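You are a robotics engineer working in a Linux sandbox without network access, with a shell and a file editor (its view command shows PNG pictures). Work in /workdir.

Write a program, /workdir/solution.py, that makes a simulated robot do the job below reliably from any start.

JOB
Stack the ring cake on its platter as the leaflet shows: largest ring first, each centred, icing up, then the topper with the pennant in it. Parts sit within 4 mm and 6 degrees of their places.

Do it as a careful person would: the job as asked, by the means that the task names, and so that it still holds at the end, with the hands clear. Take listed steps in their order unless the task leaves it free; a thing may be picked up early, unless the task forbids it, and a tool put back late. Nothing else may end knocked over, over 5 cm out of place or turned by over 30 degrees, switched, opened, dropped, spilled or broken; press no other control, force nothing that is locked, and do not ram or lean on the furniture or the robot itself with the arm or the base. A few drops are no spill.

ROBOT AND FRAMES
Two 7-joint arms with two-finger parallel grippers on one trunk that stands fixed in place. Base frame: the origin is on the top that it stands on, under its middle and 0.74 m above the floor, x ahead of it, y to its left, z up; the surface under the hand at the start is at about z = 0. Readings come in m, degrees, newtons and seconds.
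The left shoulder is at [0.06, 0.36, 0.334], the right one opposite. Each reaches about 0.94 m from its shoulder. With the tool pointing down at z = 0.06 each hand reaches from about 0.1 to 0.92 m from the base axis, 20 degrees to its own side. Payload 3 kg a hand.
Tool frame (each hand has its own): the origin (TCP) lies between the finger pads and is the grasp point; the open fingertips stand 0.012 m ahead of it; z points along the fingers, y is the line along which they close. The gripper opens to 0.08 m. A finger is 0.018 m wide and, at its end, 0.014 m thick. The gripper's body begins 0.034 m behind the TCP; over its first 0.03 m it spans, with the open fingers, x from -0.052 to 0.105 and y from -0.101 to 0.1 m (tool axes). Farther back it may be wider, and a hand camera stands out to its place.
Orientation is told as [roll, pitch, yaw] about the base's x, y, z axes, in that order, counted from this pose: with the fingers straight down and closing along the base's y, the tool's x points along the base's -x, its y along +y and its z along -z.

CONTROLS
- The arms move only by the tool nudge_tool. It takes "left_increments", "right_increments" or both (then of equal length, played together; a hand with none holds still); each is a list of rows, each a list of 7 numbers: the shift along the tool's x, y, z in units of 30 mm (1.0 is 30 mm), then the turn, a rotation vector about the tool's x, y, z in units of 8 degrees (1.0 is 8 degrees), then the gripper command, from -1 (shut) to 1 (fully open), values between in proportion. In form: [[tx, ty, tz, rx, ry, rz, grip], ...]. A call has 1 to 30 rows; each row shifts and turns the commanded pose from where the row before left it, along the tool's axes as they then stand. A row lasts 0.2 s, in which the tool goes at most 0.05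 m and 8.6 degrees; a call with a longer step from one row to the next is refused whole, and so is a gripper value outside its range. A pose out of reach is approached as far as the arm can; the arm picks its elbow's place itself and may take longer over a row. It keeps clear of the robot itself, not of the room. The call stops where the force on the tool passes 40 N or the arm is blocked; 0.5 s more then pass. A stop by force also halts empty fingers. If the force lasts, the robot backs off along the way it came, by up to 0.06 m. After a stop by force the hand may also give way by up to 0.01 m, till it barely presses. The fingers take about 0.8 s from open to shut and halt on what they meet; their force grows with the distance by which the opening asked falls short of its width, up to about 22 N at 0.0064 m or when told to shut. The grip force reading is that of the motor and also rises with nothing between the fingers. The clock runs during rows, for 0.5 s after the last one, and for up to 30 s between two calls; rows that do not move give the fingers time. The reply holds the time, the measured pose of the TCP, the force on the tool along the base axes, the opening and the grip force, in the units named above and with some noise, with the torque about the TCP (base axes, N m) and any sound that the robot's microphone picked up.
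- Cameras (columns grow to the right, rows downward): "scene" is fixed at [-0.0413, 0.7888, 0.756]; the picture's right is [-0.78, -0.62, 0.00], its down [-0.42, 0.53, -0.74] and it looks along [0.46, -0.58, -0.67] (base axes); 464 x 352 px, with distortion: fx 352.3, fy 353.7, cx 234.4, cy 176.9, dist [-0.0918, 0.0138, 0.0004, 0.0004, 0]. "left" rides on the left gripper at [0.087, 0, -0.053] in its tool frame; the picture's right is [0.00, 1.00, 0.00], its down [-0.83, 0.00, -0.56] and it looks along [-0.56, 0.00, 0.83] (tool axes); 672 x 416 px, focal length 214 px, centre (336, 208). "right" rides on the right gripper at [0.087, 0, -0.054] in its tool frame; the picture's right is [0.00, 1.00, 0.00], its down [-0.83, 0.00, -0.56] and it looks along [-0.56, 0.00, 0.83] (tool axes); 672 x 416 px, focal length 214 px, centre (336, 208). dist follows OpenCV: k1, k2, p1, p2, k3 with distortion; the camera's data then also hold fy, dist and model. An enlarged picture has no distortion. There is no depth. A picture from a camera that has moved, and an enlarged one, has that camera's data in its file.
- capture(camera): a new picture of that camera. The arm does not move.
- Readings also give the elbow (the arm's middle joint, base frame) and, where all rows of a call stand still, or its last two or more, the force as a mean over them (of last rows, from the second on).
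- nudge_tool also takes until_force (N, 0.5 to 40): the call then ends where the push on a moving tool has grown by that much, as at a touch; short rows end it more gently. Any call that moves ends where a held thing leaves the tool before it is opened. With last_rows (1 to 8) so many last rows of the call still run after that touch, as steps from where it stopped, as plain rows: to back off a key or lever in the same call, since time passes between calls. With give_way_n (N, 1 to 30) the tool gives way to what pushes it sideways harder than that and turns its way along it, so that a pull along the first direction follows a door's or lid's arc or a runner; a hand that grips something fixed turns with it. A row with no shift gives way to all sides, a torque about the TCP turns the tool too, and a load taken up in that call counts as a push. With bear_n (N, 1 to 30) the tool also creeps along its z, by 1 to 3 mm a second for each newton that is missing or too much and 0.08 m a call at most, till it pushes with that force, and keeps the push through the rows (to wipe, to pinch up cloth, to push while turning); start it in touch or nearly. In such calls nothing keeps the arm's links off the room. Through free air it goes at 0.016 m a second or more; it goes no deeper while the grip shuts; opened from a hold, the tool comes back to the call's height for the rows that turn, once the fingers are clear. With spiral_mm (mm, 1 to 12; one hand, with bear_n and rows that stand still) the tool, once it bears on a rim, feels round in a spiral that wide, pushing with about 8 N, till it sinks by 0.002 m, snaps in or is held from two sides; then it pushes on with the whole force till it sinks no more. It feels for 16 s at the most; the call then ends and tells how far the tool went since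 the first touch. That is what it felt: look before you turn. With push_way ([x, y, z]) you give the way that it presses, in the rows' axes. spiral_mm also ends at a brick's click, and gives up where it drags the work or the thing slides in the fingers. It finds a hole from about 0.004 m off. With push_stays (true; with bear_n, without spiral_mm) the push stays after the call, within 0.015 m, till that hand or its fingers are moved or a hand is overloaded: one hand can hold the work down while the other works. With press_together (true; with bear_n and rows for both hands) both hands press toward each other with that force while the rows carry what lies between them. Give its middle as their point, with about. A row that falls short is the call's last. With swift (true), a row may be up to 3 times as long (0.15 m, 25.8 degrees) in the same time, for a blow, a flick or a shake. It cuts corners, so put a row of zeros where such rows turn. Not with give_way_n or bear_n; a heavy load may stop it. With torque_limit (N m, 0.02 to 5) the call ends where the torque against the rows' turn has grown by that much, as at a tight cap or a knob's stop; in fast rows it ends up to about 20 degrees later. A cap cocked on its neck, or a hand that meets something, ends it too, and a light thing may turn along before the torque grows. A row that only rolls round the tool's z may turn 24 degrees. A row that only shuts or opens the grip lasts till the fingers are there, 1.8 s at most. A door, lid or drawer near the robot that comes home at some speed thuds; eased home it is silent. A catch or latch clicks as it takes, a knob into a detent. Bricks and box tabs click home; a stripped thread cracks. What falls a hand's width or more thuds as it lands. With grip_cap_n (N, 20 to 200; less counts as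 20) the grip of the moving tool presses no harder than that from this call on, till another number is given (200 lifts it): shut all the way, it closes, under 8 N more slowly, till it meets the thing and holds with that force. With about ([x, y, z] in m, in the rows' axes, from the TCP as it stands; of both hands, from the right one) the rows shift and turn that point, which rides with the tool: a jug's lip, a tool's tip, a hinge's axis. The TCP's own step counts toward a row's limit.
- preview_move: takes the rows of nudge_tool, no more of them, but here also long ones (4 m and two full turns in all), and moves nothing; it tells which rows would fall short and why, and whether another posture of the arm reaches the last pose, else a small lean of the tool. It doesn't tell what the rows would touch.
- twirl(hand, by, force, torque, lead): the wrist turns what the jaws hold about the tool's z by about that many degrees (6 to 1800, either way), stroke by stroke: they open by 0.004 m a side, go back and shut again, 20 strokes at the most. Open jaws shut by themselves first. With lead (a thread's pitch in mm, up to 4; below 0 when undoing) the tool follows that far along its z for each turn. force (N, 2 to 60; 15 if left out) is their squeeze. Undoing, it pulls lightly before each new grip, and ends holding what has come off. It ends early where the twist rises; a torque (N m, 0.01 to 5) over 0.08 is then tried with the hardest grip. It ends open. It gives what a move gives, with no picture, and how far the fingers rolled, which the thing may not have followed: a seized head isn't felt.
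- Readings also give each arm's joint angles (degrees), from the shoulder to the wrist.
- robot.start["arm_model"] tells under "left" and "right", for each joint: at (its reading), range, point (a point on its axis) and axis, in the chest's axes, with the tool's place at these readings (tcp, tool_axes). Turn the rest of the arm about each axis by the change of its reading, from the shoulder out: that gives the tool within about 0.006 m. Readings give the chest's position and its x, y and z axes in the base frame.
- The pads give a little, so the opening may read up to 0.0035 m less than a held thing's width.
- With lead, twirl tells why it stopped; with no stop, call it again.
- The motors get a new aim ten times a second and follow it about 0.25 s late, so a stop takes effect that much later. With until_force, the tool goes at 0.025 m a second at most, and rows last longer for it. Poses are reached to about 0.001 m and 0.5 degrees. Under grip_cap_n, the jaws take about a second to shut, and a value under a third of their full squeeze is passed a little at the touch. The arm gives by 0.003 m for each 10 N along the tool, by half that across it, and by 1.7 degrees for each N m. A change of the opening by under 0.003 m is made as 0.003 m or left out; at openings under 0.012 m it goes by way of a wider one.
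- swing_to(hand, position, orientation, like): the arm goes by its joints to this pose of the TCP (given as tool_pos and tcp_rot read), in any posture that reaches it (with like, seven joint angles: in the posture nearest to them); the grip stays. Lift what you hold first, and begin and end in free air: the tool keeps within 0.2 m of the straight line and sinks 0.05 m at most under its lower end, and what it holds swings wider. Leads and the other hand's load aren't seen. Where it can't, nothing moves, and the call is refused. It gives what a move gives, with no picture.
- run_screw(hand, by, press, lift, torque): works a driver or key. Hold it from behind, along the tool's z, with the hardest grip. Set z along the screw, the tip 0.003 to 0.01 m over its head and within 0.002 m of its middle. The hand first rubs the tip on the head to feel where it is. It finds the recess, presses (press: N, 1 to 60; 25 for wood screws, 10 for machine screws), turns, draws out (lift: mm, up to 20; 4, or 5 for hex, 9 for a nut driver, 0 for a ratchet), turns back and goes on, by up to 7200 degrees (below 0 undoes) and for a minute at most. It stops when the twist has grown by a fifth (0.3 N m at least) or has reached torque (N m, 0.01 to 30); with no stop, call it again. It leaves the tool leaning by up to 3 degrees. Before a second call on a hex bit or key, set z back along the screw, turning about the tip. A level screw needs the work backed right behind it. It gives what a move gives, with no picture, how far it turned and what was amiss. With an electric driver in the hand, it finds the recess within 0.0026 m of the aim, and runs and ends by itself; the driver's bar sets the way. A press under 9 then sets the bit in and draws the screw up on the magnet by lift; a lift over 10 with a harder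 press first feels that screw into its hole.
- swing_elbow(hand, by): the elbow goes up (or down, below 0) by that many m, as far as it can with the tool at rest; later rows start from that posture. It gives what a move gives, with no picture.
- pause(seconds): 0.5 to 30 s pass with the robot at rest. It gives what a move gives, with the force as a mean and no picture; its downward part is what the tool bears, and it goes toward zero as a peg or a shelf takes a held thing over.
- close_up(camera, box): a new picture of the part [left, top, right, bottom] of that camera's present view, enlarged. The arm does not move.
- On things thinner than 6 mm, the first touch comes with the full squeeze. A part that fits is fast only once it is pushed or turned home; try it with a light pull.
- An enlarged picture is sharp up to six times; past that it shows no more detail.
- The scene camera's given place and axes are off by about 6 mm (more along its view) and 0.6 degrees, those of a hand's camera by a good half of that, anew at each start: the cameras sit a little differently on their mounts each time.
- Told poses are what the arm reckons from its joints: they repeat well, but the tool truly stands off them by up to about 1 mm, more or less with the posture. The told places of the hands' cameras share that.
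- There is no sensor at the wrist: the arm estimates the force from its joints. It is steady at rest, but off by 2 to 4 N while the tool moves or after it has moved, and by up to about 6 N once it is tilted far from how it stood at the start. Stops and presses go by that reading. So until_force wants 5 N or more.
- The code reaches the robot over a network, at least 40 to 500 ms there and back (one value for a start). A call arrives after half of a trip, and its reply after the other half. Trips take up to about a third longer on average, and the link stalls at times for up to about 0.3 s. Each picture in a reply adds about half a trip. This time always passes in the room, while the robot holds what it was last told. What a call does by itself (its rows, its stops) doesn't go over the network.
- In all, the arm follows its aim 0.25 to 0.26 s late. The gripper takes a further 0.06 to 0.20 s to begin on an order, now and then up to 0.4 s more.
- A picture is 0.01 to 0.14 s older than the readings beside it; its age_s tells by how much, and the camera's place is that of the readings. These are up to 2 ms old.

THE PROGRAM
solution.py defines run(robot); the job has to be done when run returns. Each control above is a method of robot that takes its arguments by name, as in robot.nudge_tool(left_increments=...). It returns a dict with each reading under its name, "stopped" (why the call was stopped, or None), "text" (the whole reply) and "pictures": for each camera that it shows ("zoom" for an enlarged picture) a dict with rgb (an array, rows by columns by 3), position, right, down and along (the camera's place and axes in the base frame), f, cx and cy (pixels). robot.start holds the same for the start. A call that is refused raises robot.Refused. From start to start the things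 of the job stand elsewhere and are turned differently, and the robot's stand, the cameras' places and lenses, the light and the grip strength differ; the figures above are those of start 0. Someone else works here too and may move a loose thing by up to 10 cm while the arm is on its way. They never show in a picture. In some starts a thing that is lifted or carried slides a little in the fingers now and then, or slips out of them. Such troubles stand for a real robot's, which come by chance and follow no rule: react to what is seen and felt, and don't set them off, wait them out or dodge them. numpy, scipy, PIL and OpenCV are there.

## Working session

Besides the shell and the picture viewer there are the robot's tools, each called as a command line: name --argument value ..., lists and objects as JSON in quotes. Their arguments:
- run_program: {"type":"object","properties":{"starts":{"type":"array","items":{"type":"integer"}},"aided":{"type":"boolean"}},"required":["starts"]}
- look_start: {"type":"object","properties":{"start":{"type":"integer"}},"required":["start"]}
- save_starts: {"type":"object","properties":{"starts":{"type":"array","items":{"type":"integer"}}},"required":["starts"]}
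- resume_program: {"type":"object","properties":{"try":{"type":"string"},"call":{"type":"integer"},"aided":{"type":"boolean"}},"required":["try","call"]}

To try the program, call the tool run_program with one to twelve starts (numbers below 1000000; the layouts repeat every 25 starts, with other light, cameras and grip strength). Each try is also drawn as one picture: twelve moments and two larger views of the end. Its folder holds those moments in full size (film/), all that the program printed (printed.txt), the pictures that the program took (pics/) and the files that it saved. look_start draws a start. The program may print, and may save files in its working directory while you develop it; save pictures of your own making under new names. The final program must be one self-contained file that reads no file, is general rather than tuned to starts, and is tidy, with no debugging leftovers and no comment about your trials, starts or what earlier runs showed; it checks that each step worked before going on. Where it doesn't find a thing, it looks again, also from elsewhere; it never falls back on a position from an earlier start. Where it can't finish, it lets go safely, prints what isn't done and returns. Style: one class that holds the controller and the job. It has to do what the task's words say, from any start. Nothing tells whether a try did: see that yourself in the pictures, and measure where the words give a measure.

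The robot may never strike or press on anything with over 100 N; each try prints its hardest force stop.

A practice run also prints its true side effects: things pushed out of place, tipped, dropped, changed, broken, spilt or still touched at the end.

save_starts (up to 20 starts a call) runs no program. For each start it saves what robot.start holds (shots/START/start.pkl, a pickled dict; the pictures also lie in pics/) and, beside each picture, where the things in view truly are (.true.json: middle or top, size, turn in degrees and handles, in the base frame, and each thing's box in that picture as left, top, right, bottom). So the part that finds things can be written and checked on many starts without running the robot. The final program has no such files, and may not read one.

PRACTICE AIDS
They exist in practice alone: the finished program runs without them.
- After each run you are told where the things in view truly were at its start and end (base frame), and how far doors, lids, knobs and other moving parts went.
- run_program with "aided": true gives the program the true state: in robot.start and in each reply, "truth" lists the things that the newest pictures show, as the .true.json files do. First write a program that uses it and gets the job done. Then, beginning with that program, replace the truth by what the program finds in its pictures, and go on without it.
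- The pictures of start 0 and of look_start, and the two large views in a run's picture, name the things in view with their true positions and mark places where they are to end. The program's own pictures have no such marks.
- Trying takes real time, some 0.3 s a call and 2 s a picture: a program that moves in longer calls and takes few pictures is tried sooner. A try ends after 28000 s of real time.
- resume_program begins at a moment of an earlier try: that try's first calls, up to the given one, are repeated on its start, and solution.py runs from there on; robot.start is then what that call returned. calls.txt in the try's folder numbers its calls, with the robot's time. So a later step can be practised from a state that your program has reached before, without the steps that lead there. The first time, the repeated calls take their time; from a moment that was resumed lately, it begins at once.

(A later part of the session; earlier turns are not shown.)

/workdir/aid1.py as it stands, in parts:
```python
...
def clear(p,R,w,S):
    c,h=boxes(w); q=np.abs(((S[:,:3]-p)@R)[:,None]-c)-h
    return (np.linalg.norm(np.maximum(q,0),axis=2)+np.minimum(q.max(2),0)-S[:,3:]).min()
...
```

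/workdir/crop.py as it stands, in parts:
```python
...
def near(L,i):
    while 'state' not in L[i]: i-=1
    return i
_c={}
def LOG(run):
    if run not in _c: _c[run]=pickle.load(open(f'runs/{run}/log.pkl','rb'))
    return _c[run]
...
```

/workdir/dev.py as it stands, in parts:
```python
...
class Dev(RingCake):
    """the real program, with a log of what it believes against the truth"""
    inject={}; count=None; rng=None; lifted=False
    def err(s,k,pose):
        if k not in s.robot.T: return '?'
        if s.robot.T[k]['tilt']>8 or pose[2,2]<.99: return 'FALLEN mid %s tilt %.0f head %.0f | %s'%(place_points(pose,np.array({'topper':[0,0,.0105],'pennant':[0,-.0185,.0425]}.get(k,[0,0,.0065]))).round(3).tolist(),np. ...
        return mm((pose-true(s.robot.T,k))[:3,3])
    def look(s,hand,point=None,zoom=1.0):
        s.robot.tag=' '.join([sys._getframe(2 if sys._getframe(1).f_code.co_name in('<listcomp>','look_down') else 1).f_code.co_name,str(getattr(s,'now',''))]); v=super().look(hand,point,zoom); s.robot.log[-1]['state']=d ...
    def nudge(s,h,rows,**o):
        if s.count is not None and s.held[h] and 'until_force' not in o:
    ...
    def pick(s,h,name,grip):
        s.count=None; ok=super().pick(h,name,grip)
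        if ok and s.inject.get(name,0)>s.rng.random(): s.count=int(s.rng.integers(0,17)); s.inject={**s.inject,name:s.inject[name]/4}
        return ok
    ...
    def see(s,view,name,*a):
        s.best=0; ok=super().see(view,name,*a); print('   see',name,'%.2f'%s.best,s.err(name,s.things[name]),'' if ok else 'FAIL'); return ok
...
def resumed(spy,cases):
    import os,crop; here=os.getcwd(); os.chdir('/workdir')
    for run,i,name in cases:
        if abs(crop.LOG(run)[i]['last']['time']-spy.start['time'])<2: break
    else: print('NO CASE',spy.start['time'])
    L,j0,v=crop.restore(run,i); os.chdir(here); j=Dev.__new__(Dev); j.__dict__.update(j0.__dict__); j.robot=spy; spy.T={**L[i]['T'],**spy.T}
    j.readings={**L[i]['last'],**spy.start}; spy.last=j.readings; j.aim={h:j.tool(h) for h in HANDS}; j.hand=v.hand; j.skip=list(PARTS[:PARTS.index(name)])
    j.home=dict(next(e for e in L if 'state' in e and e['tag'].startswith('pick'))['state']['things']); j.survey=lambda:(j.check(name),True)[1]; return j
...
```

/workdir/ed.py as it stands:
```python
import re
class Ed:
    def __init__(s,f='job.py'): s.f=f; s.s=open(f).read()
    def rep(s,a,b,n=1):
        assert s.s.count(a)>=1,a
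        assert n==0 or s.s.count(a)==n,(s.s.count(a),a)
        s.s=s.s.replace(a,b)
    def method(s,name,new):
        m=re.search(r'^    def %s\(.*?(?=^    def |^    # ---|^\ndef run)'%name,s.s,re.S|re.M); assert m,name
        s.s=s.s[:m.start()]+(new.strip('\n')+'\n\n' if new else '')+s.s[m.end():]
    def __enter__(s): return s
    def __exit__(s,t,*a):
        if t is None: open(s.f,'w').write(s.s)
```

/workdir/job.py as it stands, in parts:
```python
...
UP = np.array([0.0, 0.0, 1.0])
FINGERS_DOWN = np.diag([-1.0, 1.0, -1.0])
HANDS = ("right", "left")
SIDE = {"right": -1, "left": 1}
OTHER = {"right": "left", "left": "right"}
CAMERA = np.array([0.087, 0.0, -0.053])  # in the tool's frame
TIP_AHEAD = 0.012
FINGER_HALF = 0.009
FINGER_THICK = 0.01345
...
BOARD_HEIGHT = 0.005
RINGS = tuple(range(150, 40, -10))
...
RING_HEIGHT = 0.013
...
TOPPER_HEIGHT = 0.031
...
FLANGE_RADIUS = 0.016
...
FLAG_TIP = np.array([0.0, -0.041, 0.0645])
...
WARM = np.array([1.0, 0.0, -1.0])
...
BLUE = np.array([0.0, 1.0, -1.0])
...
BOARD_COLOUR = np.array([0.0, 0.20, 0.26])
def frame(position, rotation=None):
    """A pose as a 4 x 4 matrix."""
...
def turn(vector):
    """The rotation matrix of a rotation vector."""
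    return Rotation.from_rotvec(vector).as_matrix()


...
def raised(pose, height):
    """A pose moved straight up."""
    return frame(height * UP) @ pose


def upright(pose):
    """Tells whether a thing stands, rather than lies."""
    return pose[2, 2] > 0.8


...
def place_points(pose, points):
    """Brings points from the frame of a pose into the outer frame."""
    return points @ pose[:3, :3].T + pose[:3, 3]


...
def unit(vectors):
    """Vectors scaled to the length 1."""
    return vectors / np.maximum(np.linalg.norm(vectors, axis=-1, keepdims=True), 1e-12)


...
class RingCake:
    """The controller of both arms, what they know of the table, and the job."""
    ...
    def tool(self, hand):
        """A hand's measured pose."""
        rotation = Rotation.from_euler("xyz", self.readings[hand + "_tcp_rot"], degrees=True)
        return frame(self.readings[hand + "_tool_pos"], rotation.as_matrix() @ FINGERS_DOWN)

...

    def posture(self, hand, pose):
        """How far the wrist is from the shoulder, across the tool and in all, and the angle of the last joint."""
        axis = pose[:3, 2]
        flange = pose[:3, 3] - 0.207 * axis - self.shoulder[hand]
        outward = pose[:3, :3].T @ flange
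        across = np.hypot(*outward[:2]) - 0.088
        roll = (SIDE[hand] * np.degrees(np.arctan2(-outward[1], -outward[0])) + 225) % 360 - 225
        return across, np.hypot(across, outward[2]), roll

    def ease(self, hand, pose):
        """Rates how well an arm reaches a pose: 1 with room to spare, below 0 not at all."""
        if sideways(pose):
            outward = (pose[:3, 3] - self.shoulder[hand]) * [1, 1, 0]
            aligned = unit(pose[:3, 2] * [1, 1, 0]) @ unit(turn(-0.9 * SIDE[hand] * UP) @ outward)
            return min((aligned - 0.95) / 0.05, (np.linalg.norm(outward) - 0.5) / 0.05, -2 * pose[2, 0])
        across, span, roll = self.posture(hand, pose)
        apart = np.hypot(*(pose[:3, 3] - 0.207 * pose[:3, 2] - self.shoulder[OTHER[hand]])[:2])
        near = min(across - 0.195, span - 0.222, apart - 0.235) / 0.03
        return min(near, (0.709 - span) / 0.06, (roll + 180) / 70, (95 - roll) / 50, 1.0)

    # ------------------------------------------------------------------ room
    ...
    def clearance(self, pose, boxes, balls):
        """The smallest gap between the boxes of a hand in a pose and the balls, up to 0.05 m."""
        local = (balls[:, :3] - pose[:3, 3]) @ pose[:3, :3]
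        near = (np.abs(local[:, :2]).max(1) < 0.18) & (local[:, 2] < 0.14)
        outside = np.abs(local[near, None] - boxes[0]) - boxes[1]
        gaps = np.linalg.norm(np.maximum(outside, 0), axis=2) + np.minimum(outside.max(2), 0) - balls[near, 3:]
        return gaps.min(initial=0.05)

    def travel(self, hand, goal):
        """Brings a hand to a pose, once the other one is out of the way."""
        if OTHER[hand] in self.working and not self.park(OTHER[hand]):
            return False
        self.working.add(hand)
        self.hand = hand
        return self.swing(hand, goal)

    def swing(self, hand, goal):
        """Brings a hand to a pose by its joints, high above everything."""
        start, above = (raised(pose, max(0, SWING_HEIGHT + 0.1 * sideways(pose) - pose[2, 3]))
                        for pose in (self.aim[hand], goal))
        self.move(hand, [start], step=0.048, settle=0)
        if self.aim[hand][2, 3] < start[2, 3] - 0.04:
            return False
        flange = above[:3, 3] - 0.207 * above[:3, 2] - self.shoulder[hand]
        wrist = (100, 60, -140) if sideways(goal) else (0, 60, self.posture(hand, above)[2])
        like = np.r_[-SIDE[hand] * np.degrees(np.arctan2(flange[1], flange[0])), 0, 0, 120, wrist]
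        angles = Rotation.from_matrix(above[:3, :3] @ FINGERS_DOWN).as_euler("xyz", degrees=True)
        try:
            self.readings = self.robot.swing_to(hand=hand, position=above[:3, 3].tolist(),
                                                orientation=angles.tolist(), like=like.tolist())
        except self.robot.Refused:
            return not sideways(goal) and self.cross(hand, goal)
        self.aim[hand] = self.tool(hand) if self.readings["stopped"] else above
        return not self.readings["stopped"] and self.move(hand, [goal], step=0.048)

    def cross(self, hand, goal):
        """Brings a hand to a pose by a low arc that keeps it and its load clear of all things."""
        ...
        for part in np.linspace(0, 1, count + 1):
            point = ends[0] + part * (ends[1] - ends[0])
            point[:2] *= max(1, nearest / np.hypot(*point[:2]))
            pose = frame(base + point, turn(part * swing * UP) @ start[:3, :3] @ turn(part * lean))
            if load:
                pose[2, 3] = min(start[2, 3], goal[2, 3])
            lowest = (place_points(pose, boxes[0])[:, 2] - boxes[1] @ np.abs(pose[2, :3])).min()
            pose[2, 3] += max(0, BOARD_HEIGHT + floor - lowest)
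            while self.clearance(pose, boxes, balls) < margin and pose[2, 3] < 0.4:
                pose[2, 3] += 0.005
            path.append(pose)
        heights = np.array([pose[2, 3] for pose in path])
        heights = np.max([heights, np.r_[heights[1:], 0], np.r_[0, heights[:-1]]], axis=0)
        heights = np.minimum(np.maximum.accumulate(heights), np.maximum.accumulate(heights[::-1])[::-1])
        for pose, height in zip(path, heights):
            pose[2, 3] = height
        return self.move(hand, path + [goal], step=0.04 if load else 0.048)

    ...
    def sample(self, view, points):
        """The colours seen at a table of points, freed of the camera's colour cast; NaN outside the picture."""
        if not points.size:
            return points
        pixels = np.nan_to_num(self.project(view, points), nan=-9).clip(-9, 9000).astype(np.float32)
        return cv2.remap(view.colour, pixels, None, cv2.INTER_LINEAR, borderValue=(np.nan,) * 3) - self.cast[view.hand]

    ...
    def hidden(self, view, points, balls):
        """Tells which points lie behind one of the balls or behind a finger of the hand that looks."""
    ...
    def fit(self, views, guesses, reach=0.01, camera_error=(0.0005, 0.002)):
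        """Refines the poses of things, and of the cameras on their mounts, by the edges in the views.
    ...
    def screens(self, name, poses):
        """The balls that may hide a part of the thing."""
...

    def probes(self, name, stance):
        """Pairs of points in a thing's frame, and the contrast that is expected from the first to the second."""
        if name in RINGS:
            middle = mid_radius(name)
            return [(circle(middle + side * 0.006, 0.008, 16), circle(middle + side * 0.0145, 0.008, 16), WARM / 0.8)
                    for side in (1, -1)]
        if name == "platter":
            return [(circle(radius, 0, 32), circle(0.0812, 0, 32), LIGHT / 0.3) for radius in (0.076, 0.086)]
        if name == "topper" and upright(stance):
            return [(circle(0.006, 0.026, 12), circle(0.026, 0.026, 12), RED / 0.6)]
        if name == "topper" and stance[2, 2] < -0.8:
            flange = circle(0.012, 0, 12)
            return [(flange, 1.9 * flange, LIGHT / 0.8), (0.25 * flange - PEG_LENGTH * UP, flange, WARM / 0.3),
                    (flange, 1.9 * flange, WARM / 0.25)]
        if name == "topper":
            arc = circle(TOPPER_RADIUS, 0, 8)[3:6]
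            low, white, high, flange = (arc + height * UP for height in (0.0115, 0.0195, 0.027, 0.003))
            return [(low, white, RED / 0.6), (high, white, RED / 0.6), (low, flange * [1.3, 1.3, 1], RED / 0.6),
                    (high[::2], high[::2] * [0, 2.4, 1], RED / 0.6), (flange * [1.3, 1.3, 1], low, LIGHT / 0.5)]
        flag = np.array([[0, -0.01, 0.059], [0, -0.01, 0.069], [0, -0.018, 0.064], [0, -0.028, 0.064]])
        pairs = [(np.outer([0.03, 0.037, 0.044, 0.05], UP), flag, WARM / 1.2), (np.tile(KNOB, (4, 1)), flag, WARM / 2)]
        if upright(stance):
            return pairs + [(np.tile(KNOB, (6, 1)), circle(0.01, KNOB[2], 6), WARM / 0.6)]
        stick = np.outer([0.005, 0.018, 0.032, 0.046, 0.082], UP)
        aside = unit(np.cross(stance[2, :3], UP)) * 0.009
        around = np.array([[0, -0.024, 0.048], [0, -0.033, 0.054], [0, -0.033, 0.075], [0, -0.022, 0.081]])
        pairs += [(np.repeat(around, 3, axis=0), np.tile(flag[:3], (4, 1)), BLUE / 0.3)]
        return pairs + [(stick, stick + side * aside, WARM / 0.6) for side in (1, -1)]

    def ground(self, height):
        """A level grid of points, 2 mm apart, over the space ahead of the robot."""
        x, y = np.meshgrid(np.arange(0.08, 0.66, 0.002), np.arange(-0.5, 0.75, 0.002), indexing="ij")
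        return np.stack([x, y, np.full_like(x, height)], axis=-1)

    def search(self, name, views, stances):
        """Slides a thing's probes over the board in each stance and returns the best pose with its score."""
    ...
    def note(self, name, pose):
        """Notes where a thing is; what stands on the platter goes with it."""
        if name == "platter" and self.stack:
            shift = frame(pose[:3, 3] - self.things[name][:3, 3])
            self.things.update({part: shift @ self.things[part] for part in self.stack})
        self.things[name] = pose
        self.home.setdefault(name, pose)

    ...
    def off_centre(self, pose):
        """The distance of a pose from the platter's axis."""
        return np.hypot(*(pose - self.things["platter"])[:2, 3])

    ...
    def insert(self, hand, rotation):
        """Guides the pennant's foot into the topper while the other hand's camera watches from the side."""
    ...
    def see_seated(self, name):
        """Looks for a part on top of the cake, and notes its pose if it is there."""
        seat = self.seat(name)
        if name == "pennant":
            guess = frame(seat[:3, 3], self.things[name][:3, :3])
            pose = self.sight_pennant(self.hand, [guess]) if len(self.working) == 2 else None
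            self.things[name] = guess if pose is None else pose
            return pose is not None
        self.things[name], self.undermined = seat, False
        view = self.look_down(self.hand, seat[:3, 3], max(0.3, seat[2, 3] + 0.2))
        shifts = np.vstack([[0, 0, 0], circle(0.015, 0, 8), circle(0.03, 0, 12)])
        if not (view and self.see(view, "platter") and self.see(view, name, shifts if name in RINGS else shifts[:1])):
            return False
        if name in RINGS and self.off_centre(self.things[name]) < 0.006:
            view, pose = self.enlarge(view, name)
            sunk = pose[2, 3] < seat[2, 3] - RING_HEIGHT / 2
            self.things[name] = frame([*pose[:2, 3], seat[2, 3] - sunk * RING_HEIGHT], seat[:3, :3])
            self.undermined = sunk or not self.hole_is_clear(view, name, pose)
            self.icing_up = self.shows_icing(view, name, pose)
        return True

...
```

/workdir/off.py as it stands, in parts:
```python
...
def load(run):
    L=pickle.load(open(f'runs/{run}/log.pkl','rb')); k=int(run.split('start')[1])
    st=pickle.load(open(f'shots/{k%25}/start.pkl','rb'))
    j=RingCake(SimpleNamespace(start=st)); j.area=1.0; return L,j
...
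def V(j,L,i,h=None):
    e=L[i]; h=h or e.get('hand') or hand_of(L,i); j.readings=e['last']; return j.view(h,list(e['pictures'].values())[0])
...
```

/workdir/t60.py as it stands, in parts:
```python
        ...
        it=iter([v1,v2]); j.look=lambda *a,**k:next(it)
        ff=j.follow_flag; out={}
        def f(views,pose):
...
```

View /workdir/m1.png

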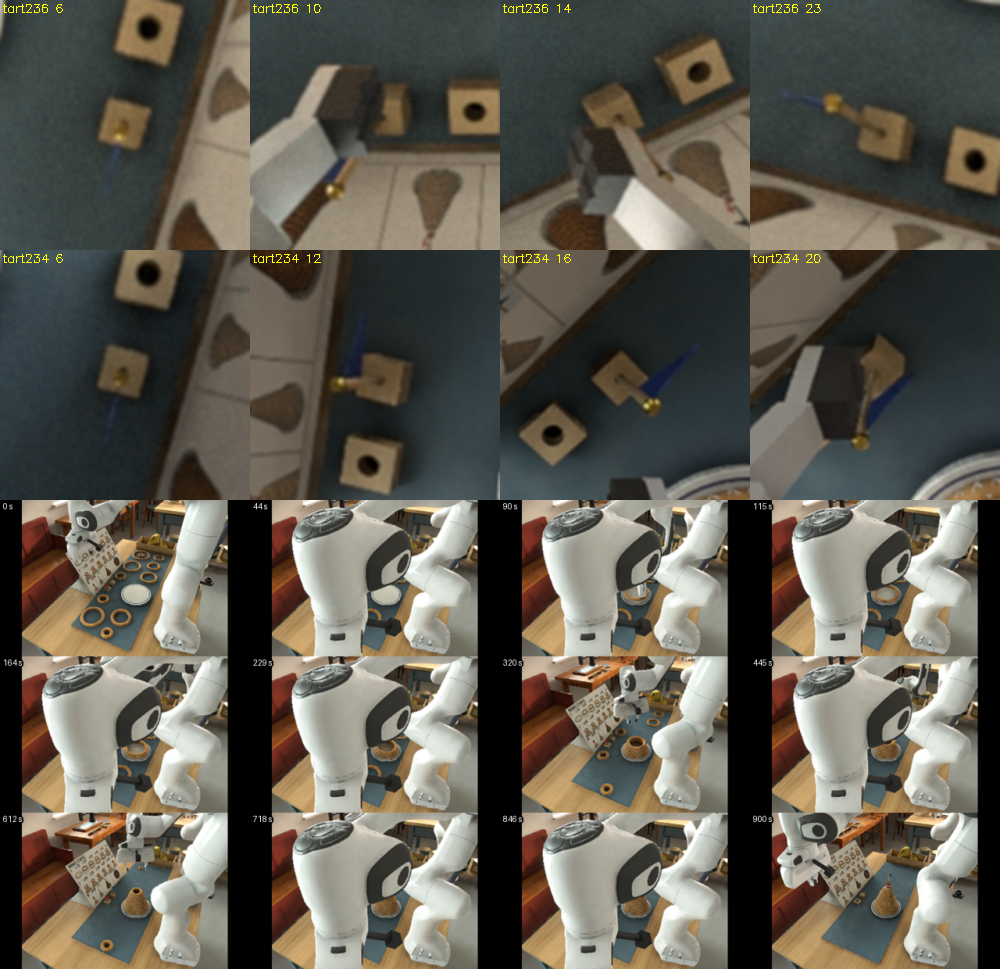

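```bash
cd /workdir; cat runs/0[3-5]*/out.txt | grep "SPOT pennant True" | python -c "
import sys,re,numpy as np
good=[];bad=[]
for l in sys.stdin:
    m=re.search(r'True ([\d.]+) FALLEN mid (\[.*?\]) tilt (\d+) .*\| (\[.*?\]) tilt (\d+)',l)
    if m: d=np.linalg.norm(np.subtract(eval(m[2]),eval(m[4]))); (good if d<.008 else bad).append((float(m[1]),int(m[5])))
print('right',len(good),sorted(g[0] for g in good)); print('wrong',len(bad),sorted(bad))"
cat > t65.py <<'E'
from crop import *
for run,k in (('061_start236',11),('062_start234',9)):
    L=LOG(run); st=pickle.load(open(f'shots/{k}/start.pkl','rb'))
    for i,e in enumerate(L):
        if e['m']=='nudge_tool' and e['last']['left_tool_pos'][2]<.1 and e['last']['left_tool_pos'][0]>.5:
            r=e['last']; M=st['arm_model']['left']; T=np.eye(4); pts=[]
            for p,a,at,q in zip(M['point'],M['axis'],M['at'],r['left_joint angles']):
                pts.append(place_points(T,np.array(p))); T=T@frame(p)@frame(0,turn(np.radians(q-at)*np.array(a)))@frame(-np.array(p))
                if len(pts)==6: ax6=T[:3,:3]@a
            w=pts[5]+st['chest position']
            pose=frame(r['left_tool_pos'],Rotation.from_euler('xyz',r['left_tcp_rot'],degrees=True).as_matrix()@FINGERS_DOWN)
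            fl=pose[:3,3]-.207*pose[:3,2]; aside=unit(np.cross(pose[:3,2],fl-[.06,.36,.334]))
            print(run,i,r['left_tool_pos'],'wrist',w.round(3),'axis6',ax6.round(2),'approx',(fl+.088*np.cross(pose[:3,2],aside)).round(3),aside.round(2),'topper',e['T']['topper']['centre'])
E
python t65.py
```

```text
right 57 [0.55, 0.61, 0.66, 0.67, 0.7, 0.72, 0.72, 0.73, 0.74, 0.74, 0.75, 0.75, 0.76, 0.78, 0.78, 0.78, 0.78, 0.78, 0.8, 0.8, 0.81, 0.82, 0.85, 0.88, 0.89, 0.89, 0.89, 0.91, 0.91, 0.91, 0.91, 0.92, 0.92, 0.93, 0.93, 0.93, 0.93, 0.93, 0.94, 0.94, 0.94, 0.95, 0.95, 0.96, 0.96, 0.96, 0.96, 0.97, 0.97, 0.97, 0.97, 0.98, 0.98, 0.99, 1.0, 1.0, 1.0]
wrong 32 [(0.55, 89), (0.57, 3), (0.59, 3), (0.61, 89), (0.64, 90), (0.65, 90), (0.71, 89), (0.72, 89), (0.72, 89), (0.74, 90), (0.75, 88), (0.75, 90), (0.76, 90), (0.77, 88), (0.8, 89), (0.82, 89), (0.82, 89), (0.82, 89), (0.82, 89), (0.82, 89), (0.82, 89), (0.82, 89), (0.82, 89), (0.85, 3), (0.87, 90), (0.87, 90), (0.88, 89), (0.89, 90), (0.9, 90), (0.91, 89), (0.91, 89), (0.96, 90)]
061_start236 17 [0.5268, 0.1919, 0.0888] wrist [0.404 0.247 0.269] axis6 [0.6  0.78 0.17] approx [0.392 0.227 0.266] [-0.39 -0.91 -0.11] topper [0.301, 0.2, 0.178]
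061_start236 18 [0.5275, 0.1914, 0.0345] wrist [0.406 0.248 0.215] axis6 [0.62 0.77 0.18] approx [0.394 0.228 0.212] [-0.4  -0.91 -0.12] topper [0.291, 0.201, 0.177]
061_start236 19 [0.5271, 0.1917, 0.0846] wrist [0.404 0.246 0.265] axis6 [0.6  0.78 0.17] approx [0.393 0.227 0.261] [-0.39 -0.91 -0.11] topper [0.291, 0.201, 0.178]
062_start234 25 [0.5264, 0.1911, 0.0887] wrist [0.401 0.241 0.268] axis6 [0.55 0.82 0.16] approx [0.393 0.227 0.266] [-0.39 -0.91 -0.11] topper [0.299, 0.2, 0.178]
062_start234 26 [0.527, 0.1905, 0.0245] wrist [0.401 0.242 0.204] axis6 [0.56 0.81 0.16] approx [0.393 0.228 0.201] [-0.41 -0.91 -0.12] topper [0.296, 0.203, 0.17]
062_start234 27 [0.5267, 0.1907, 0.0241] wrist [0.401 0.242 0.204] axis6 [0.56 0.81 0.16] approx [0.394 0.228 0.202] [-0.41 -0.91 -0.11] topper [0.294, 0.205, 0.174]
062_start234 28 [0.5268, 0.1904, 0.0254] wrist [0.402 0.241 0.205] axis6 [0.56 0.81 0.16] approx [0.394 0.227 0.203] [-0.41 -0.91 -0.11] topper [0.294, 0.205, 0.175]
062_start234 29 [0.5266, 0.0908, 0.0259] wrist [0.408 0.15  0.207] axis6 [0.65 0.74 0.18] approx [0.402 0.143 0.206] [-0.57 -0.81 -0.16] topper [0.294, 0.205, 0.175]
062_start234 30 [0.5272, 0.0907, 0.0757] wrist [0.408 0.149 0.257] axis6 [0.64 0.74 0.18] approx [0.402 0.142 0.255] [-0.56 -0.81 -0.16] topper [0.294, 0.205, 0.175]
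```

```bash
cd /workdir; cp job.py job_v10a.py; python - <<'E'
from ed import Ed
with Ed() as e:
    # the wrist
    e.rep('''TIP_AHEAD = 0.012
''','''FLANGE = np.array([0.0, 0.0, -0.207])  # where the last joint's axis passes the wrist
WRIST_OFFSET = 0.088
TIP_AHEAD = 0.012
''')
    e.s=e.s.replace('FLANGE = np.array([0.0, 0.0, -0.207])  # where the last joint\'s axis passes the wrist','HEEL = np.array([0.0, 0.0, -0.207])  # the point of the tool\'s axis that is nearest to the wrist')
    e.method('posture','''
    def posture(self, hand, pose):
        """How far the wrist is from the shoulder, across the tool and in all, and the angle of the last joint."""
        outward = pose[:3, :3].T @ (place_points(pose, HEEL) - self.shoulder[hand])
        across = np.hypot(*outward[:2]) - WRIST_OFFSET
        roll = (SIDE[hand] * np.degrees(np.arctan2(-outward[1], -outward[0])) + 225) % 360 - 225
        return across, np.hypot(across, outward[2]), roll

    def wrist_meets_cake(self, hand, pose):
        """Tells whether the wrist, which lies crosswise on the shoulder's side of the hand, comes too near the cake."""
        heel = place_points(pose, HEEL)
        aside = unit(np.cross(pose[:3, 2], heel - self.shoulder[hand]))
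        wrist = heel + WRIST_OFFSET * np.cross(pose[:3, 2], aside) + np.outer(np.linspace(-0.09, 0.09, 5), aside)
        for name in self.stack[-3:]:
            radius, height = (name / 2000, RING_HEIGHT) if name in RINGS else (FLANGE_RADIUS, TOPPER_HEIGHT)
            x, y, z = (wrist - self.things[name][:3, 3]).T
            if np.hypot(np.maximum(np.hypot(x, y) - radius, 0), np.maximum(z - height, 0)).min() < 0.08:
                return True
        return False
''')
    e.rep('''        across, span, roll = self.posture(hand, pose)
        apart = np.hypot(*(pose[:3, 3] - 0.207 * pose[:3, 2] - self.shoulder[OTHER[hand]])[:2])
''','''        if self.wrist_meets_cake(hand, pose):
            return -1.0
        across, span, roll = self.posture(hand, pose)
        apart = np.hypot(*(place_points(pose, HEEL) - self.shoulder[OTHER[hand]])[:2])
''')
    e.rep('''        flange = above[:3, 3] - 0.207 * above[:3, 2] - self.shoulder[hand]
''','''        heel = place_points(above, HEEL) - self.shoulder[hand]
''')
    e.rep('np.arctan2(flange[1], flange[0])','np.arctan2(heel[1], heel[0])')
    e.rep('''            while self.clearance(pose, boxes, balls) < margin and pose[2, 3] < 0.4:
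''','''            while (self.clearance(pose, boxes, balls) < margin or self.wrist_meets_cake(hand, pose)) and pose[2, 3] < 0.4:
''')
E
cat > t66.py <<'E'
from crop import *
from crop import _c
import job
# the least distance wrist-cake at all poses of whole, uneventful tries
def dist(j,hand,pose,stack,things):
    heel = place_points(pose, HEEL); aside = unit(np.cross(pose[:3, 2], heel - j.shoulder[hand]))
    wrist = heel + WRIST_OFFSET * np.cross(pose[:3, 2], aside) + np.outer(np.linspace(-0.09, 0.09, 5), aside); d=[1]
    for name in stack:
        radius, height = (name / 2000, RING_HEIGHT) if name in RINGS else (FLANGE_RADIUS, TOPPER_HEIGHT)
        x, y, z = (wrist - things[name][:3, 3]).T; d.append(np.hypot(np.maximum(np.hypot(x, y) - radius, 0), np.maximum(z - height, 0)).min())
    return min(d),(stack[np.argmin(d)-1] if stack else None)
for run in ('057_start17','057_start219','057_start220','057_start52','060_start234','060_start236','061_start236','062_start234'):
    L=LOG(run); k=int(run.split('start')[1]); j=RingCake(SimpleNamespace(start=pickle.load(open(f'shots/{k%25}/start.pkl','rb')))); st=None; out=[]
    for i,e in enumerate(L):
        st=e.get('state',st)
        if not st: continue
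        j.readings=e['last']
        for h in HANDS: d,n=dist(j,h,j.tool(h),st['stack'],st['things']); out.append((round(d,3),h[0],n,st['stack'][-1:] ,j.tool(h)[:3,3].round(2).tolist()))
    out.sort(key=lambda o:o[0]); seen=[]; 
    for o in out:
        if o[3] not in [s[3] for s in seen]: seen.append(o)
    print(run,seen[:3]); _c.clear()
E
python t66.py
```

```text
057_start17 [(np.float64(0.084), 'r', 50, [50], [0.48, 0.22, 0.04]), (np.float64(0.103), 'r', 'topper', ['topper'], [0.49, 0.16, 0.08]), (np.float64(0.132), 'l', 80, [80], [0.47, 0.31, 0.02])]
057_start219 [(np.float64(0.087), 'r', 50, [50], [0.48, 0.28, 0.04]), (np.float64(0.104), 'r', 'topper', ['topper'], [0.48, 0.21, 0.08]), (np.float64(0.138), 'l', 80, [80], [0.47, 0.36, 0.02])]
057_start220 [(np.float64(0.086), 'r', 50, [50], [0.48, 0.28, 0.04]), (np.float64(0.105), 'r', 'topper', ['topper'], [0.48, 0.21, 0.07]), (np.float64(0.137), 'l', 80, [80], [0.47, 0.36, 0.02])]
057_start52 [(np.float64(0.085), 'r', 50, [50], [0.48, 0.27, 0.04]), (np.float64(0.105), 'r', 'topper', ['topper'], [0.48, 0.21, 0.07]), (np.float64(0.13), 'l', 80, [80], [0.45, 0.35, 0.02])]
060_start234 [(np.float64(0.085), 'r', 50, [50], [0.48, 0.22, 0.04]), (np.float64(0.103), 'r', 'topper', ['topper'], [0.48, 0.16, 0.08]), (np.float64(0.134), 'l', 80, [80], [0.47, 0.31, 0.02])]
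060_start236 [(np.float64(0.084), 'r', 50, [50], [0.49, 0.23, 0.04]), (np.float64(0.101), 'r', 'topper', ['topper'], [0.48, 0.16, 0.08]), (np.float64(0.133), 'l', 80, [80], [0.47, 0.31, 0.02])]
061_start236 [(np.float64(0.06), 'l', 'topper', ['topper'], [0.53, 0.19, 0.03]), (np.float64(0.296), 'r', 'pennant', ['pennant'], [0.29, 0.2, 0.28])]
062_start234 [(np.float64(0.059), 'l', 50, ['topper'], [0.53, 0.19, 0.02]), (np.float64(0.298), 'r', 'pennant', ['pennant'], [0.29, 0.2, 0.28])]
```

```bash
cd /workdir; python - <<'E'
from ed import Ed
with Ed() as e:
    e.rep('for name in self.stack[-3:]:','for name in self.stack:')
    e.rep('.min() < 0.08:','.min() < 0.077:')
    e.rep('wrist_meets_cake','grazes_cake',0)
    # the flag
    e.method('follow_flag','')
    e.rep('''    def probes(self, name, stance):''','''    def flag_share(self, views, poses):
        """For each pose of the pennant, the share of its flag's visible points that lie on blue in the views."""
        roots = np.outer(np.linspace(0.054, 0.076, 5), UP)
        flag = np.vstack([roots + part * (FLAG_TIP - roots) for part in np.linspace(0.45, 0.95, 11)])
        points, balls = np.stack([place_points(pose, flag) for pose in poses]), self.screens("pennant", {})
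        blue = np.array([-self.sample(view, points) @ BLUE / 0.5 for view in views]).clip(0, 1)
        for values, view in zip(blue, views):
            values[self.hidden(view, points.reshape(-1, 3), balls).reshape(values.shape)] = np.nan
        return np.nansum(blue, axis=(0, 2)) / np.maximum(np.isfinite(blue).sum(axis=(0, 2)), len(flag) / 2)

    def follow_flag(self, views, pose):
        """Turns the pennant's pose about its stick till the flag lies on the blue in the views."""
        poses = [pose @ frame(0, turn(angle * UP)) for angle in np.radians(np.arange(-40, 41))]
        shares = self.flag_share(views, poses)
        return poses[shares.argmax()] if np.ptp(shares) > 0.15 else pose

    def probes(self, name, stance):''')
E
sed -i "s/out\['b'\]=.*return ff/out['b']=[j.flag_share(vs,[pose @ frame(0, turn(x * UP)) for x in np.radians(np.arange(-40, 41))]) for vs in ([views[0]],[views[1]],views)]; return ff/" t60.py; python t60.py | cut -c1-30,40-200 | sed 's/tilt.*true/true/' | head -20
cat > t67.py <<'E'
from crop import *
from crop import _c
import glob,sys
def state(run,i):
    L=LOG(run); k=int(run.split('start')[1]); j=RingCake(SimpleNamespace(start=pickle.load(open(f'shots/{k%25}/start.pkl','rb')))); st=L[i]['state']
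    for a in('things','held','mount','opening'): setattr(j,a,dict(st[a]))
    j.stack=list(st['stack']); j.board=st['board']; j.fixtures=st['fixtures']; g=j.ground(0); j.area=np.all(np.abs(g[..., :2] - j.board.mean(0)) < np.ptp(j.board, axis=0) / 2 + 0.02, axis=2)
    return L,j
def views(j,L,idx):
    vs=[V(j,L,i) for i in idx]
    for v in vs:
        j.cast[v.hand]*=0; c=j.sample(v,j.ground(BOARD_HEIGHT))[j.area]; j.cast[v.hand]+=np.median(c[c@WARM<np.nanpercentile(c@WARM,50)],axis=0)-BOARD_COLOUR
    return vs
if __name__=='__main__':
  for run in ('031_start17','033_start21','034_start20','035_start21','038_start19','061_start236','062_start234'):
    L=LOG(run); idx=[i for i,e in enumerate(L) if 'state' in e and e['tag'].startswith('find') and ('pennant' in e['tag'] or run>'06')]
    groups=[]
    for i in idx:
        z=list(L[i]['pictures'].values())[0]['position'][2]
        if z>.33: groups.append([i])
        elif groups: groups[-1].append(i)
    for g in groups[:4]:
      for sub in ([g[:1],g] if len(g)>1 else [g]):
        _,j=state(run,sub[-1]); vs=views(j,L,sub); t=L[sub[-1]]['T']['pennant']; out=[]
        for rank,stances in enumerate(j.stances('pennant')):
            pose,score=j.search('pennant',vs,stances)
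            if score<.3: out.append('%.2f'%score); continue
            poses,share,_=j.fit(vs,{'pennant':(pose,(0.005,0.004,0.2) if rank else (0.005,0,0.04))},0.004); p=poses['pennant']
            if not rank: p=j.follow_flag(vs,p)
            out.append('%.2f o%.2f f%.2f d%.0f'%(score,share['pennant'],j.flag_share(vs,[p])[0],1e3*np.linalg.norm(place_points(p,np.array([0,-.0185,.0425]))-t['centre'])))
        print(run[:3],sub[0],len(sub),'tilt',t['tilt'],' | '.join(out))
    _c.clear()
E
timeout 570 python t67.py
```

```text
057_start17 439 held down est t [ 0.  -3.3] foot [ 1.   0.8 21.3] true -91.0 ['-1 0.00-1.00', '-2 0.00-0.55', '-1 0.04-0.77']
057_start17 442 held down est t [-0.8 -1.2] foot [-0.3 -0.2  3.1] true -91.0 ['-1 0.00-0.99', '0 0.00-0.62', '-1 0.06-0.80']
057_start17 447 free down est t [-0.4 -3. ] foot [  0.1   0.3 -26.1] true -92.0 ['-1 0.00-0.98', '-32 0.00-1.00', '-2 0.09-0.95']
057_start219 453 held down estlt [-0.5 -3.4] foot [ 0.4  0.4 21.9] true -89.0 ['0 0.01-1.00', '5 0.01-0.70', '0 0.06-0.81']
057_start219 456 held down estlt [-1.4 -1.5] foot [0.2 0.1 2.7] true -89.0 ['0 0.00-1.00', '5 0.01-0.73', '0 0.07-0.83']
057_start219 461 free down estlt [-1.4 -3.1] foot [  0.2   0.4 -26.1] true -89.0 ['0 0.00-1.00', '-29 0.00-1.00', '0 0.05-1.00']
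057_start220 438 held down estlt [ 0.  -3.1] foot [-0.8  0.9 22.5] true -94.0 ['-6 0.00-0.97', '0 0.00-0.53', '-6 0.02-0.68']
057_start220 441 held down estlt [-1.2 -1.6] foot [0.2 0.1 3. ] true -95.0 ['-6 0.00-0.98', '-1 0.00-0.54', '-5 0.03-0.71']
057_start220 446 free down estlt [-2.3 -0.4] foot [  1.   -0.9 -28.9] true -95.0 ['-6 0.00-0.95', '-19 0.00-0.98', '-6 0.05-0.95']
057_start52 438 held down est t [ 0.2 -2.7] foot [-1.  -0.4 21.5] true -89.0 ['0 0.00-1.00', '3 0.00-0.63', '0 0.04-0.77']
057_start52 441 held down est t [-0.9 -0.9] foot [-0.8 -0.4  3.3] true -89.0 ['0 0.00-1.00', '6 0.00-0.66', '0 0.06-0.77']
057_start52 444 held down est t [-0.4 -0.7] foot [ 0.9 -0.   2.9] true -89.0 ['0 0.00-0.99', '3 0.00-0.64', '0 0.06-0.77']
057_start52 449 free down est t [-0.9 -1.4] foot [  0.4  -0.3 -25.9] true -89.0 ['1 0.00-0.94', '-29 0.00-1.00', '1 0.09-0.97']
060_start234 436 held down estlt [ 0.2 -2.4] foot [ 0.6  2.3 22. ] true -90.0 ['-1 0.00-0.94', '1 0.00-0.50', '-1 0.04-0.70']
060_start234 439 held down estlt [-0.1 -0.5] foot [-0.2  0.2  3. ] true -90.0 ['0 0.00-0.95', '4 0.00-0.59', '0 0.05-0.74']
060_start234 444 free down estlt [-0.4 -3.3] foot [  0.2   0.5 -25.9] true -89.0 ['1 0.00-0.87', '-30 0.00-1.00', '0 0.08-0.92']
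060_start236 474 held down estlt [-0.2 -3.2] foot [ 1.   0.3 21.6] true -89.0 ['1 0.00-1.00', '2 0.00-0.67', '1 0.04-0.83']
060_start236 477 held down estlt [-0.3  0. ] foot [ 0.3 -0.4  3.1] true -90.0 ['0 0.00-1.00', '-1 0.00-0.63', '0 0.06-0.82']
060_start236 482 free down estlt [-0.4 -1.5] foot [  0.1  -0.2 -26. ] true -90.0 ['0 0.00-0.99', '-31 0.00-1.00', '0 0.08-0.97']
061_start236 ERR zero-size arruction operation fmin which has no identity
033 26 1 tilt 90 0.80 o0.66 f0.66 d32 | 0.79 o0.90 f0.72 d7 | 0.77 o0.85 f0.80 d7
033 26 3 tilt 90 0.82 o0.55 f0.16 d32 | 0.79 o0.74 f0.86 d6 | 0.81 o0.72 f0.86 d2
033 38 1 tilt 90 0.82 o0.82 f0.59 d34 | 0.80 o0.88 f0.68 d8 | 0.78 o0.83 f0.75 d5
033 38 3 tilt 90 0.82 o0.55 f0.41 d33 | 0.80 o0.68 f0.73 d6 | 0.81 o0.71 f0.84 d2
033 60 1 tilt 89 0.77 o0.91 f0.71 d44 | 0.87 o0.86 f0.79 d2 | 0.85 o0.79 f0.81 d10
033 60 3 tilt 89 0.77 o0.52 f0.32 d42 | 0.92 o0.88 f0.81 d1 | 0.88 o0.89 f0.81 d1
033 82 1 tilt 89 0.76 o0.82 f0.76 d42 | 0.89 o0.87 f0.78 d3 | 0.87 o0.80 f0.78 d9
033 82 3 tilt 89 0.80 o0.38 f0.21 d41 | 0.93 o0.86 f0.83 d1 | 0.89 o0.86 f0.84 d1
035 16 1 tilt 90 0.84 o0.45 f0.59 d33 | 0.80 o0.90 f0.70 d10 | 0.78 o0.79 f0.78 d4
035 16 3 tilt 90 0.84 o0.65 f0.40 d33 | 0.80 o0.70 f0.76 d6 | 0.81 o0.68 f0.85 d2
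035 41 1 tilt 90 0.82 o0.82 f0.62 d32 | 0.85 o0.96 f0.66 d19 | 0.83 o0.98 f0.73 d2
035 41 3 tilt 90 0.82 o0.56 f0.22 d32 | 0.90 o0.56 f0.83 d4 | 0.90 o0.82 f0.84 d1
035 65 1 tilt 89 0.74 o0.52 f0.54 d43 | 0.91 o1.00 f0.78 d2 | 0.88 o0.98 f0.81 d10
035 65 3 tilt 89 0.75 o0.45 f0.22 d42 | 0.95 o0.94 f0.82 d1 | 0.90 o0.95 f0.82 d1
035 94 1 tilt 89 0.72 o0.70 f0.67 d44 | 0.87 o1.00 f0.75 d2 | 0.86 o0.99 f0.76 d10
035 94 3 tilt 89 0.80 o0.15 f0.36 d47 | 0.92 o0.96 f0.78 d2 | 0.90 o0.74 f0.77 d8
038 27 1 tilt 89 0.84 o0.00 f0.66 d49 | 0.90 o1.00 f0.83 d3 | 0.88 o1.00 f0.84 d3
038 27 3 tilt 89 0.84 o0.19 f0.38 d48 | 0.92 o0.98 f0.86 d1 | 0.89 o0.99 f0.86 d1
038 56 1 tilt 89 0.76 o0.82 f0.68 d43 | 0.91 o1.00 f0.79 d1 | 0.86 o0.99 f0.80 d10
038 56 3 tilt 89 0.76 o0.33 f0.32 d43 | 0.94 o0.99 f0.82 d1 | 0.87 o0.99 f0.82 d1
061 6 1 tilt 3 0.78 o0.00 f0.32 d3 | 0.65 o0.43 f0.00 d122 | 0.63 o0.73 f0.01 d266
061 6 3 tilt 3 0.78 o0.17 f0.32 d3 | 0.65 o0.57 f0.00 d128 | 0.66 o0.07 f0.08 d166
061 23 1 tilt 3 0.73 o0.86 f0.04 d24 | 0.61 o0.36 f0.00 d75 | 0.58 o0.42 f0.00 d395
061 23 3 tilt 3 0.83 o0.70 f0.63 d1 | 0.64 o0.40 f0.01 d60 | 0.59 o0.53 f0.02 d58
062 6 1 tilt 3 0.81 o0.00 f0.46 d3 | 0.65 o0.00 f0.00 d316 | 0.63 o0.27 f0.00 d268
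062 12 1 tilt 3 0.80 o0.39 f0.68 d1 | 0.76 o0.60 f0.13 d42 | 0.74 o0.63 f0.01 d20
062 12 3 tilt 3 0.95 o0.44 f0.83 d1 | 0.76 o0.46 f0.05 d50 | 0.74 o0.27 f0.04 d37
062 36 1 tilt 4 0.66 o0.66 f0.58 d1 | 0.64 o0.36 f0.00 d81 | 0.60 o0.21 f0.01 d47
062 36 3 tilt 4 0.88 o0.64 f0.76 d2 | 0.64 o0.34 f0.00 d60 | 0.63 o0.16 f0.24 d36
```

```bash
cd /workdir; python - <<'E'
from ed import Ed
with Ed() as e:
    e.method('spot','''
    def spot(self, name, views, ways=None):
        """Searches the views for a thing, and notes the pose that explains its colours and its outline best.

        The pennant shows by its outline and by its flag; it is only taken to have fallen where both agree.
        """
        best, best_score = None, 0
        for rank, stances in enumerate(ways or self.stances(name)):
            pose, score = self.search(name, views, stances)
            if score > 0.45:
                poses, share, _ = self.fit(views, {name: (pose, (0.005, 0.004, 0.2) if rank else (0.005, 0, 0))}, 0.004)
                signs = [share[name], *(self.flag_share(views, [poses[name]]) if name == "pennant" else ())]
                score += sum(signs) - 0.08 * (rank > 0)
                if (min(signs) if rank else max(signs)) > 0.45 and score > best_score:
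                    best, best_score = poses[name], score
        if best is not None:
            self.note(name, best)
        return best is not None
''')
    e.rep('''                self.aim[hand] = self.tool(hand)
                if "left the tool"''','''                self.aim[hand], self.upset = self.tool(hand), True
                if "left the tool"''')
    e.rep('''        self.opening[hand] = 0
        if self.travel(hand, raised(start, 0.07))''','''        self.opening[hand], self.upset = 0, True
        if self.travel(hand, raised(start, 0.07))''')
    e.rep('self.upset = name in RINGS','self.upset = True')
    e.rep('''        A ring that lies far astray on the cake, or on a bad bed, goes back to the board to bare the one beneath.
''','''        A part that sits far astray on the cake, or on a bad bed, goes back to the board to bare the one beneath.
''')
    e.rep('''astray = name in RINGS and name in self.stack and (self.undermined or self.off_centre(pose) > 0.006)''',
          '''astray = name in self.stack and name != "pennant" and (self.undermined or self.off_centre(pose) > 0.006)''')
E
grep -n "upset" job.py; awk 'length>120 {print FILENAME": "FNR}' job.py
cat > t68.py <<'E'
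from t67 import *
from crop import _c
for run in ('057_start17','057_start219','057_start220','057_start52','060_start234','060_start236','033_start21','035_start21','038_start19','061_start236','062_start234'):
    L=LOG(run); idx=[i for i,e in enumerate(L) if 'state' in e and e['tag'].startswith('find') and ('pennant' in e['tag'] or run>'061')]
    groups=[]; out=[]
    for i in idx:
        z=list(L[i]['pictures'].values())[0]['position'][2]
        if z>.33: groups.append([i])
        elif groups: groups[-1].append(i)
    sv=[i for i,e in enumerate(L) if 'state' in e and e['tag'].startswith('survey')]
    for sub in ([sv] if sv else [s for g in groups[:4] for s in ([g[:1],g] if len(g)>1 and run>'061' else [g])]):
        _,j=state(run,near(L,sv[-1]+8) if sv else sub[-1]); vs=views(j,L,sub); t=L[sub[-1]]['T']['pennant']; fs=j.flag_share; f=[]; j.flag_share=lambda *a:(f.append(fs(*a)),f[-1])[1]
        ok=j.spot('pennant',vs,j.stances('pennant')[:1] if sv else None); p=j.things['pennant']
        out.append('%dv %s f%.2f'%(len(sub),ok and '%s d%.0f'%('up' if upright(p) else 'lying',1e3*np.linalg.norm(place_points(p,np.array([0,-.0185,.0425]))-t['centre'])),f[0][0]))
    print(run,'tilt',t['tilt'],out); _c.clear()
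E
timeout 570 python t68.py
```

```text
215:        self.upset = False  # whether the last attempt may have disturbed the part beneath
241:                self.aim[hand], self.upset = self.tool(hand), True
1061:        self.upset = True
1108:        self.opening[hand], self.upset = 0, True
1239:            self.upset = True
1252:        self.upset = True
1268:        """Installs the parts in their order, and steps back if the one beneath has been upset."""
1275:            self.upset = False
1282:            elif self.upset and self.done and name not in self.stack and not self.check(PARTS[self.done - 1]):
057_start17 tilt 2 ['6v up d1 f0.79']
057_start219 tilt 2 ['6v up d1 f0.84']
057_start220 tilt 2 ['6v up d1 f0.82']
057_start52 tilt 2 ['6v up d1 f0.80']
060_start234 tilt 2 ['6v up d1 f0.75']
060_start236 tilt 2 ['6v up d1 f0.79']
033_start21 tilt 89 ['3v lying d6 f0.16', '3v lying d2 f0.37', '3v lying d1 f0.30', '3v lying d1 f0.16']
035_start21 tilt 89 ['3v lying d2 f0.37', '3v lying d1 f0.22', '3v lying d1 f0.07', '3v lying d2 f0.23']
038_start19 tilt 89 ['3v lying d1 f0.27', '3v lying d1 f0.28']
061_start236 tilt 3 ['1v False f0.31', '3v False f0.31', '1v up d24 f0.04', '3v up d1 f0.62']
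062_start234 tilt 4 ['1v False f0.44', '1v False f0.43', '3v up d2 f0.74', '1v up d3 f0.38', '3v up d2 f0.68']
```

```bash
cd /workdir; cmp solution.py job_v9.py && echo "solution = v9"; python -c "import job" && echo imports; sed -n '/    def check(self, name)/,$p' job.py; head -3 runs/061_start236/calls.txt; sed -n '476,484p' runs/061_start236/calls.txt; wc -l runs/061_start236/calls.txt
```

```text
solution = v9
imports
    def check(self, name):
        """Finds a part anew, on the cake if it was last over it, and tells whether it sits in its place."""
        if self.off_centre(self.things[name]) < OVER_CAKE:
            if name not in self.stack:
                self.stack.append(name)
            if self.see_seated(name):
                pose, beneath = self.things[name], self.things[("platter", *PARTS)[PARTS.index(name)]]
                level = pose[2, 2] > np.cos(np.radians(5)) and abs((pose - self.seat(name))[2, 3]) < 0.003
                centred = name == "pennant" or self.off_centre(pose) < 0.003
                return level and centred and np.hypot(*(pose - beneath)[:2, 3]) < 0.0033 and not self.undermined
            self.stack.remove(name)
        if not self.find(name):
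            del self.things[name]
        return False

    def install(self, name, hand, grip, release):
        """Takes a part and brings it to its seat or to a spot on the board; what can't be placed is put back."""
        if not self.pick(hand, name, grip):
            return
        if self.off_centre(release @ np.linalg.inv(grip)) > OVER_CAKE:
            self.upset = True
            self.set_down(hand, release)
            return
        for _ in range(3):
            deliver = self.insert if name == "pennant" else self.put
            if (self.carry(hand, release[:3, :3]) and deliver(hand, release[:3, :3])) or not self.held[hand]:
                return
            if not self.feels_hold(hand) and not self.check_hold(hand):
                return
            if OTHER[hand] in self.working:
                self.park(OTHER[hand])
        self.set_down(hand, self.things[name] @ grip)
        self.find("platter")
        self.upset = True

    def attempt(self, name):
        """Does the next thing that brings a part nearer to its seat."""
        if name in RINGS[1:] and name not in self.stack:
            self.find_turn(name)
        pose = self.things[name]
        plan = self.plan(name) or (not upright(pose) and name not in RINGS and self.plan_detour(name))
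        if plan:
            self.install(name, *plan)
        elif name not in self.stack and (name in RINGS or not upright(pose)):
            plan = self.plan_sweep(name)
            if plan:
                self.sweep(*plan)

    def build(self):
        """Installs the parts in their order, and steps back if the one beneath has been upset."""
        attempts = dict.fromkeys(PARTS, 0)
        while self.done < len(PARTS):
            name = PARTS[self.done]
            attempts[name] += 1
            if attempts[name] > 10 or not (name in self.things or self.find(name)):
                return
            self.upset = False
            self.attempt(name)
            if self.check(name):
                if not self.icing_up:
                    print(f"The ring of {name} mm lies icing down, and the hands cannot turn it over.")
                    return
                self.done += 1
            elif self.upset and self.done and name not in self.stack and not self.check(PARTS[self.done - 1]):
                self.done -= 1

    def run(self):
        """Does the job, leaves the hands empty and clear, and tells what is not done."""
        try:
            if self.survey():
                self.build()
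        except self.robot.Refused as refusal:
            print(f"The robot refused a call: {refusal}")
        for hand, load in self.held.items():
            if load:
                self.set_down(hand, self.things[load[0]] @ np.linalg.inv(load[1]))
        for hand in sorted(self.working):
            self.park(hand)
        self.travel("left", frame(self.shoulder["left"] + [0.42, 0.15, 0.02], facing(0)))  # leaves the cake in view
        left = [f"ring of {name} mm" if name in RINGS else name for name in PARTS[self.done:]]
        print("Not in place: " + ", ".join(left) if left else "The cake is stacked, with topper and pennant.")


def run(robot):
    RingCake(robot).run()
1 1.1 s nudge_tool
2 4.3 s swing_to
3 5.4 s nudge_tool
476 797.8 s nudge_tool
477 801.9 s nudge_tool
478 803.5 s nudge_tool
479 806.1 s nudge_tool
480 808.5 s swing_to
481 809.7 s nudge_tool
482 810.1 s capture
483 814.1 s nudge_tool
484 817.6 s swing_to
524 runs/061_start236/calls.txt
```

```bash
cd /workdir; python - <<'E'
from ed import Ed
with Ed() as e:
    e.rep('''        print("Not in place: "''','''        if not left and self.off_centre(self.things["topper"]) > 0.004:
            left = ["the top of the cake, which has shifted"]
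        print("Not in place: "''')
    e.rep('''        if not (view and self.see(view, "platter") and self.see(view, name, shifts if name in RINGS else shifts[:1])):
            return False
''','''        if not view or not (self.see(view, "platter") or self.spot("platter", [view])):
            return False
        if not self.see(view, name, shifts if name in RINGS else shifts[:1]):
            return False
''')
with Ed('dev.py') as e:
    e.rep("j.hand=v.hand;","j.hand=v.hand; j.working=set(HANDS);")
    e.rep("s.count=int(s.rng.integers(0,17));","s.count=int(s.rng.integers(0,17)) if s.at is None else s.at;")
    e.rep("inject={}; count=None;","inject={}; at=None; count=None;")
E
cat > solution.py <<'E'
import sys; sys.path.insert(0,"/workdir")
import dev
def run(robot):
    dev.run(robot,{},[('060_start236',459,'topper')])
E
```

```text
(no output)
```

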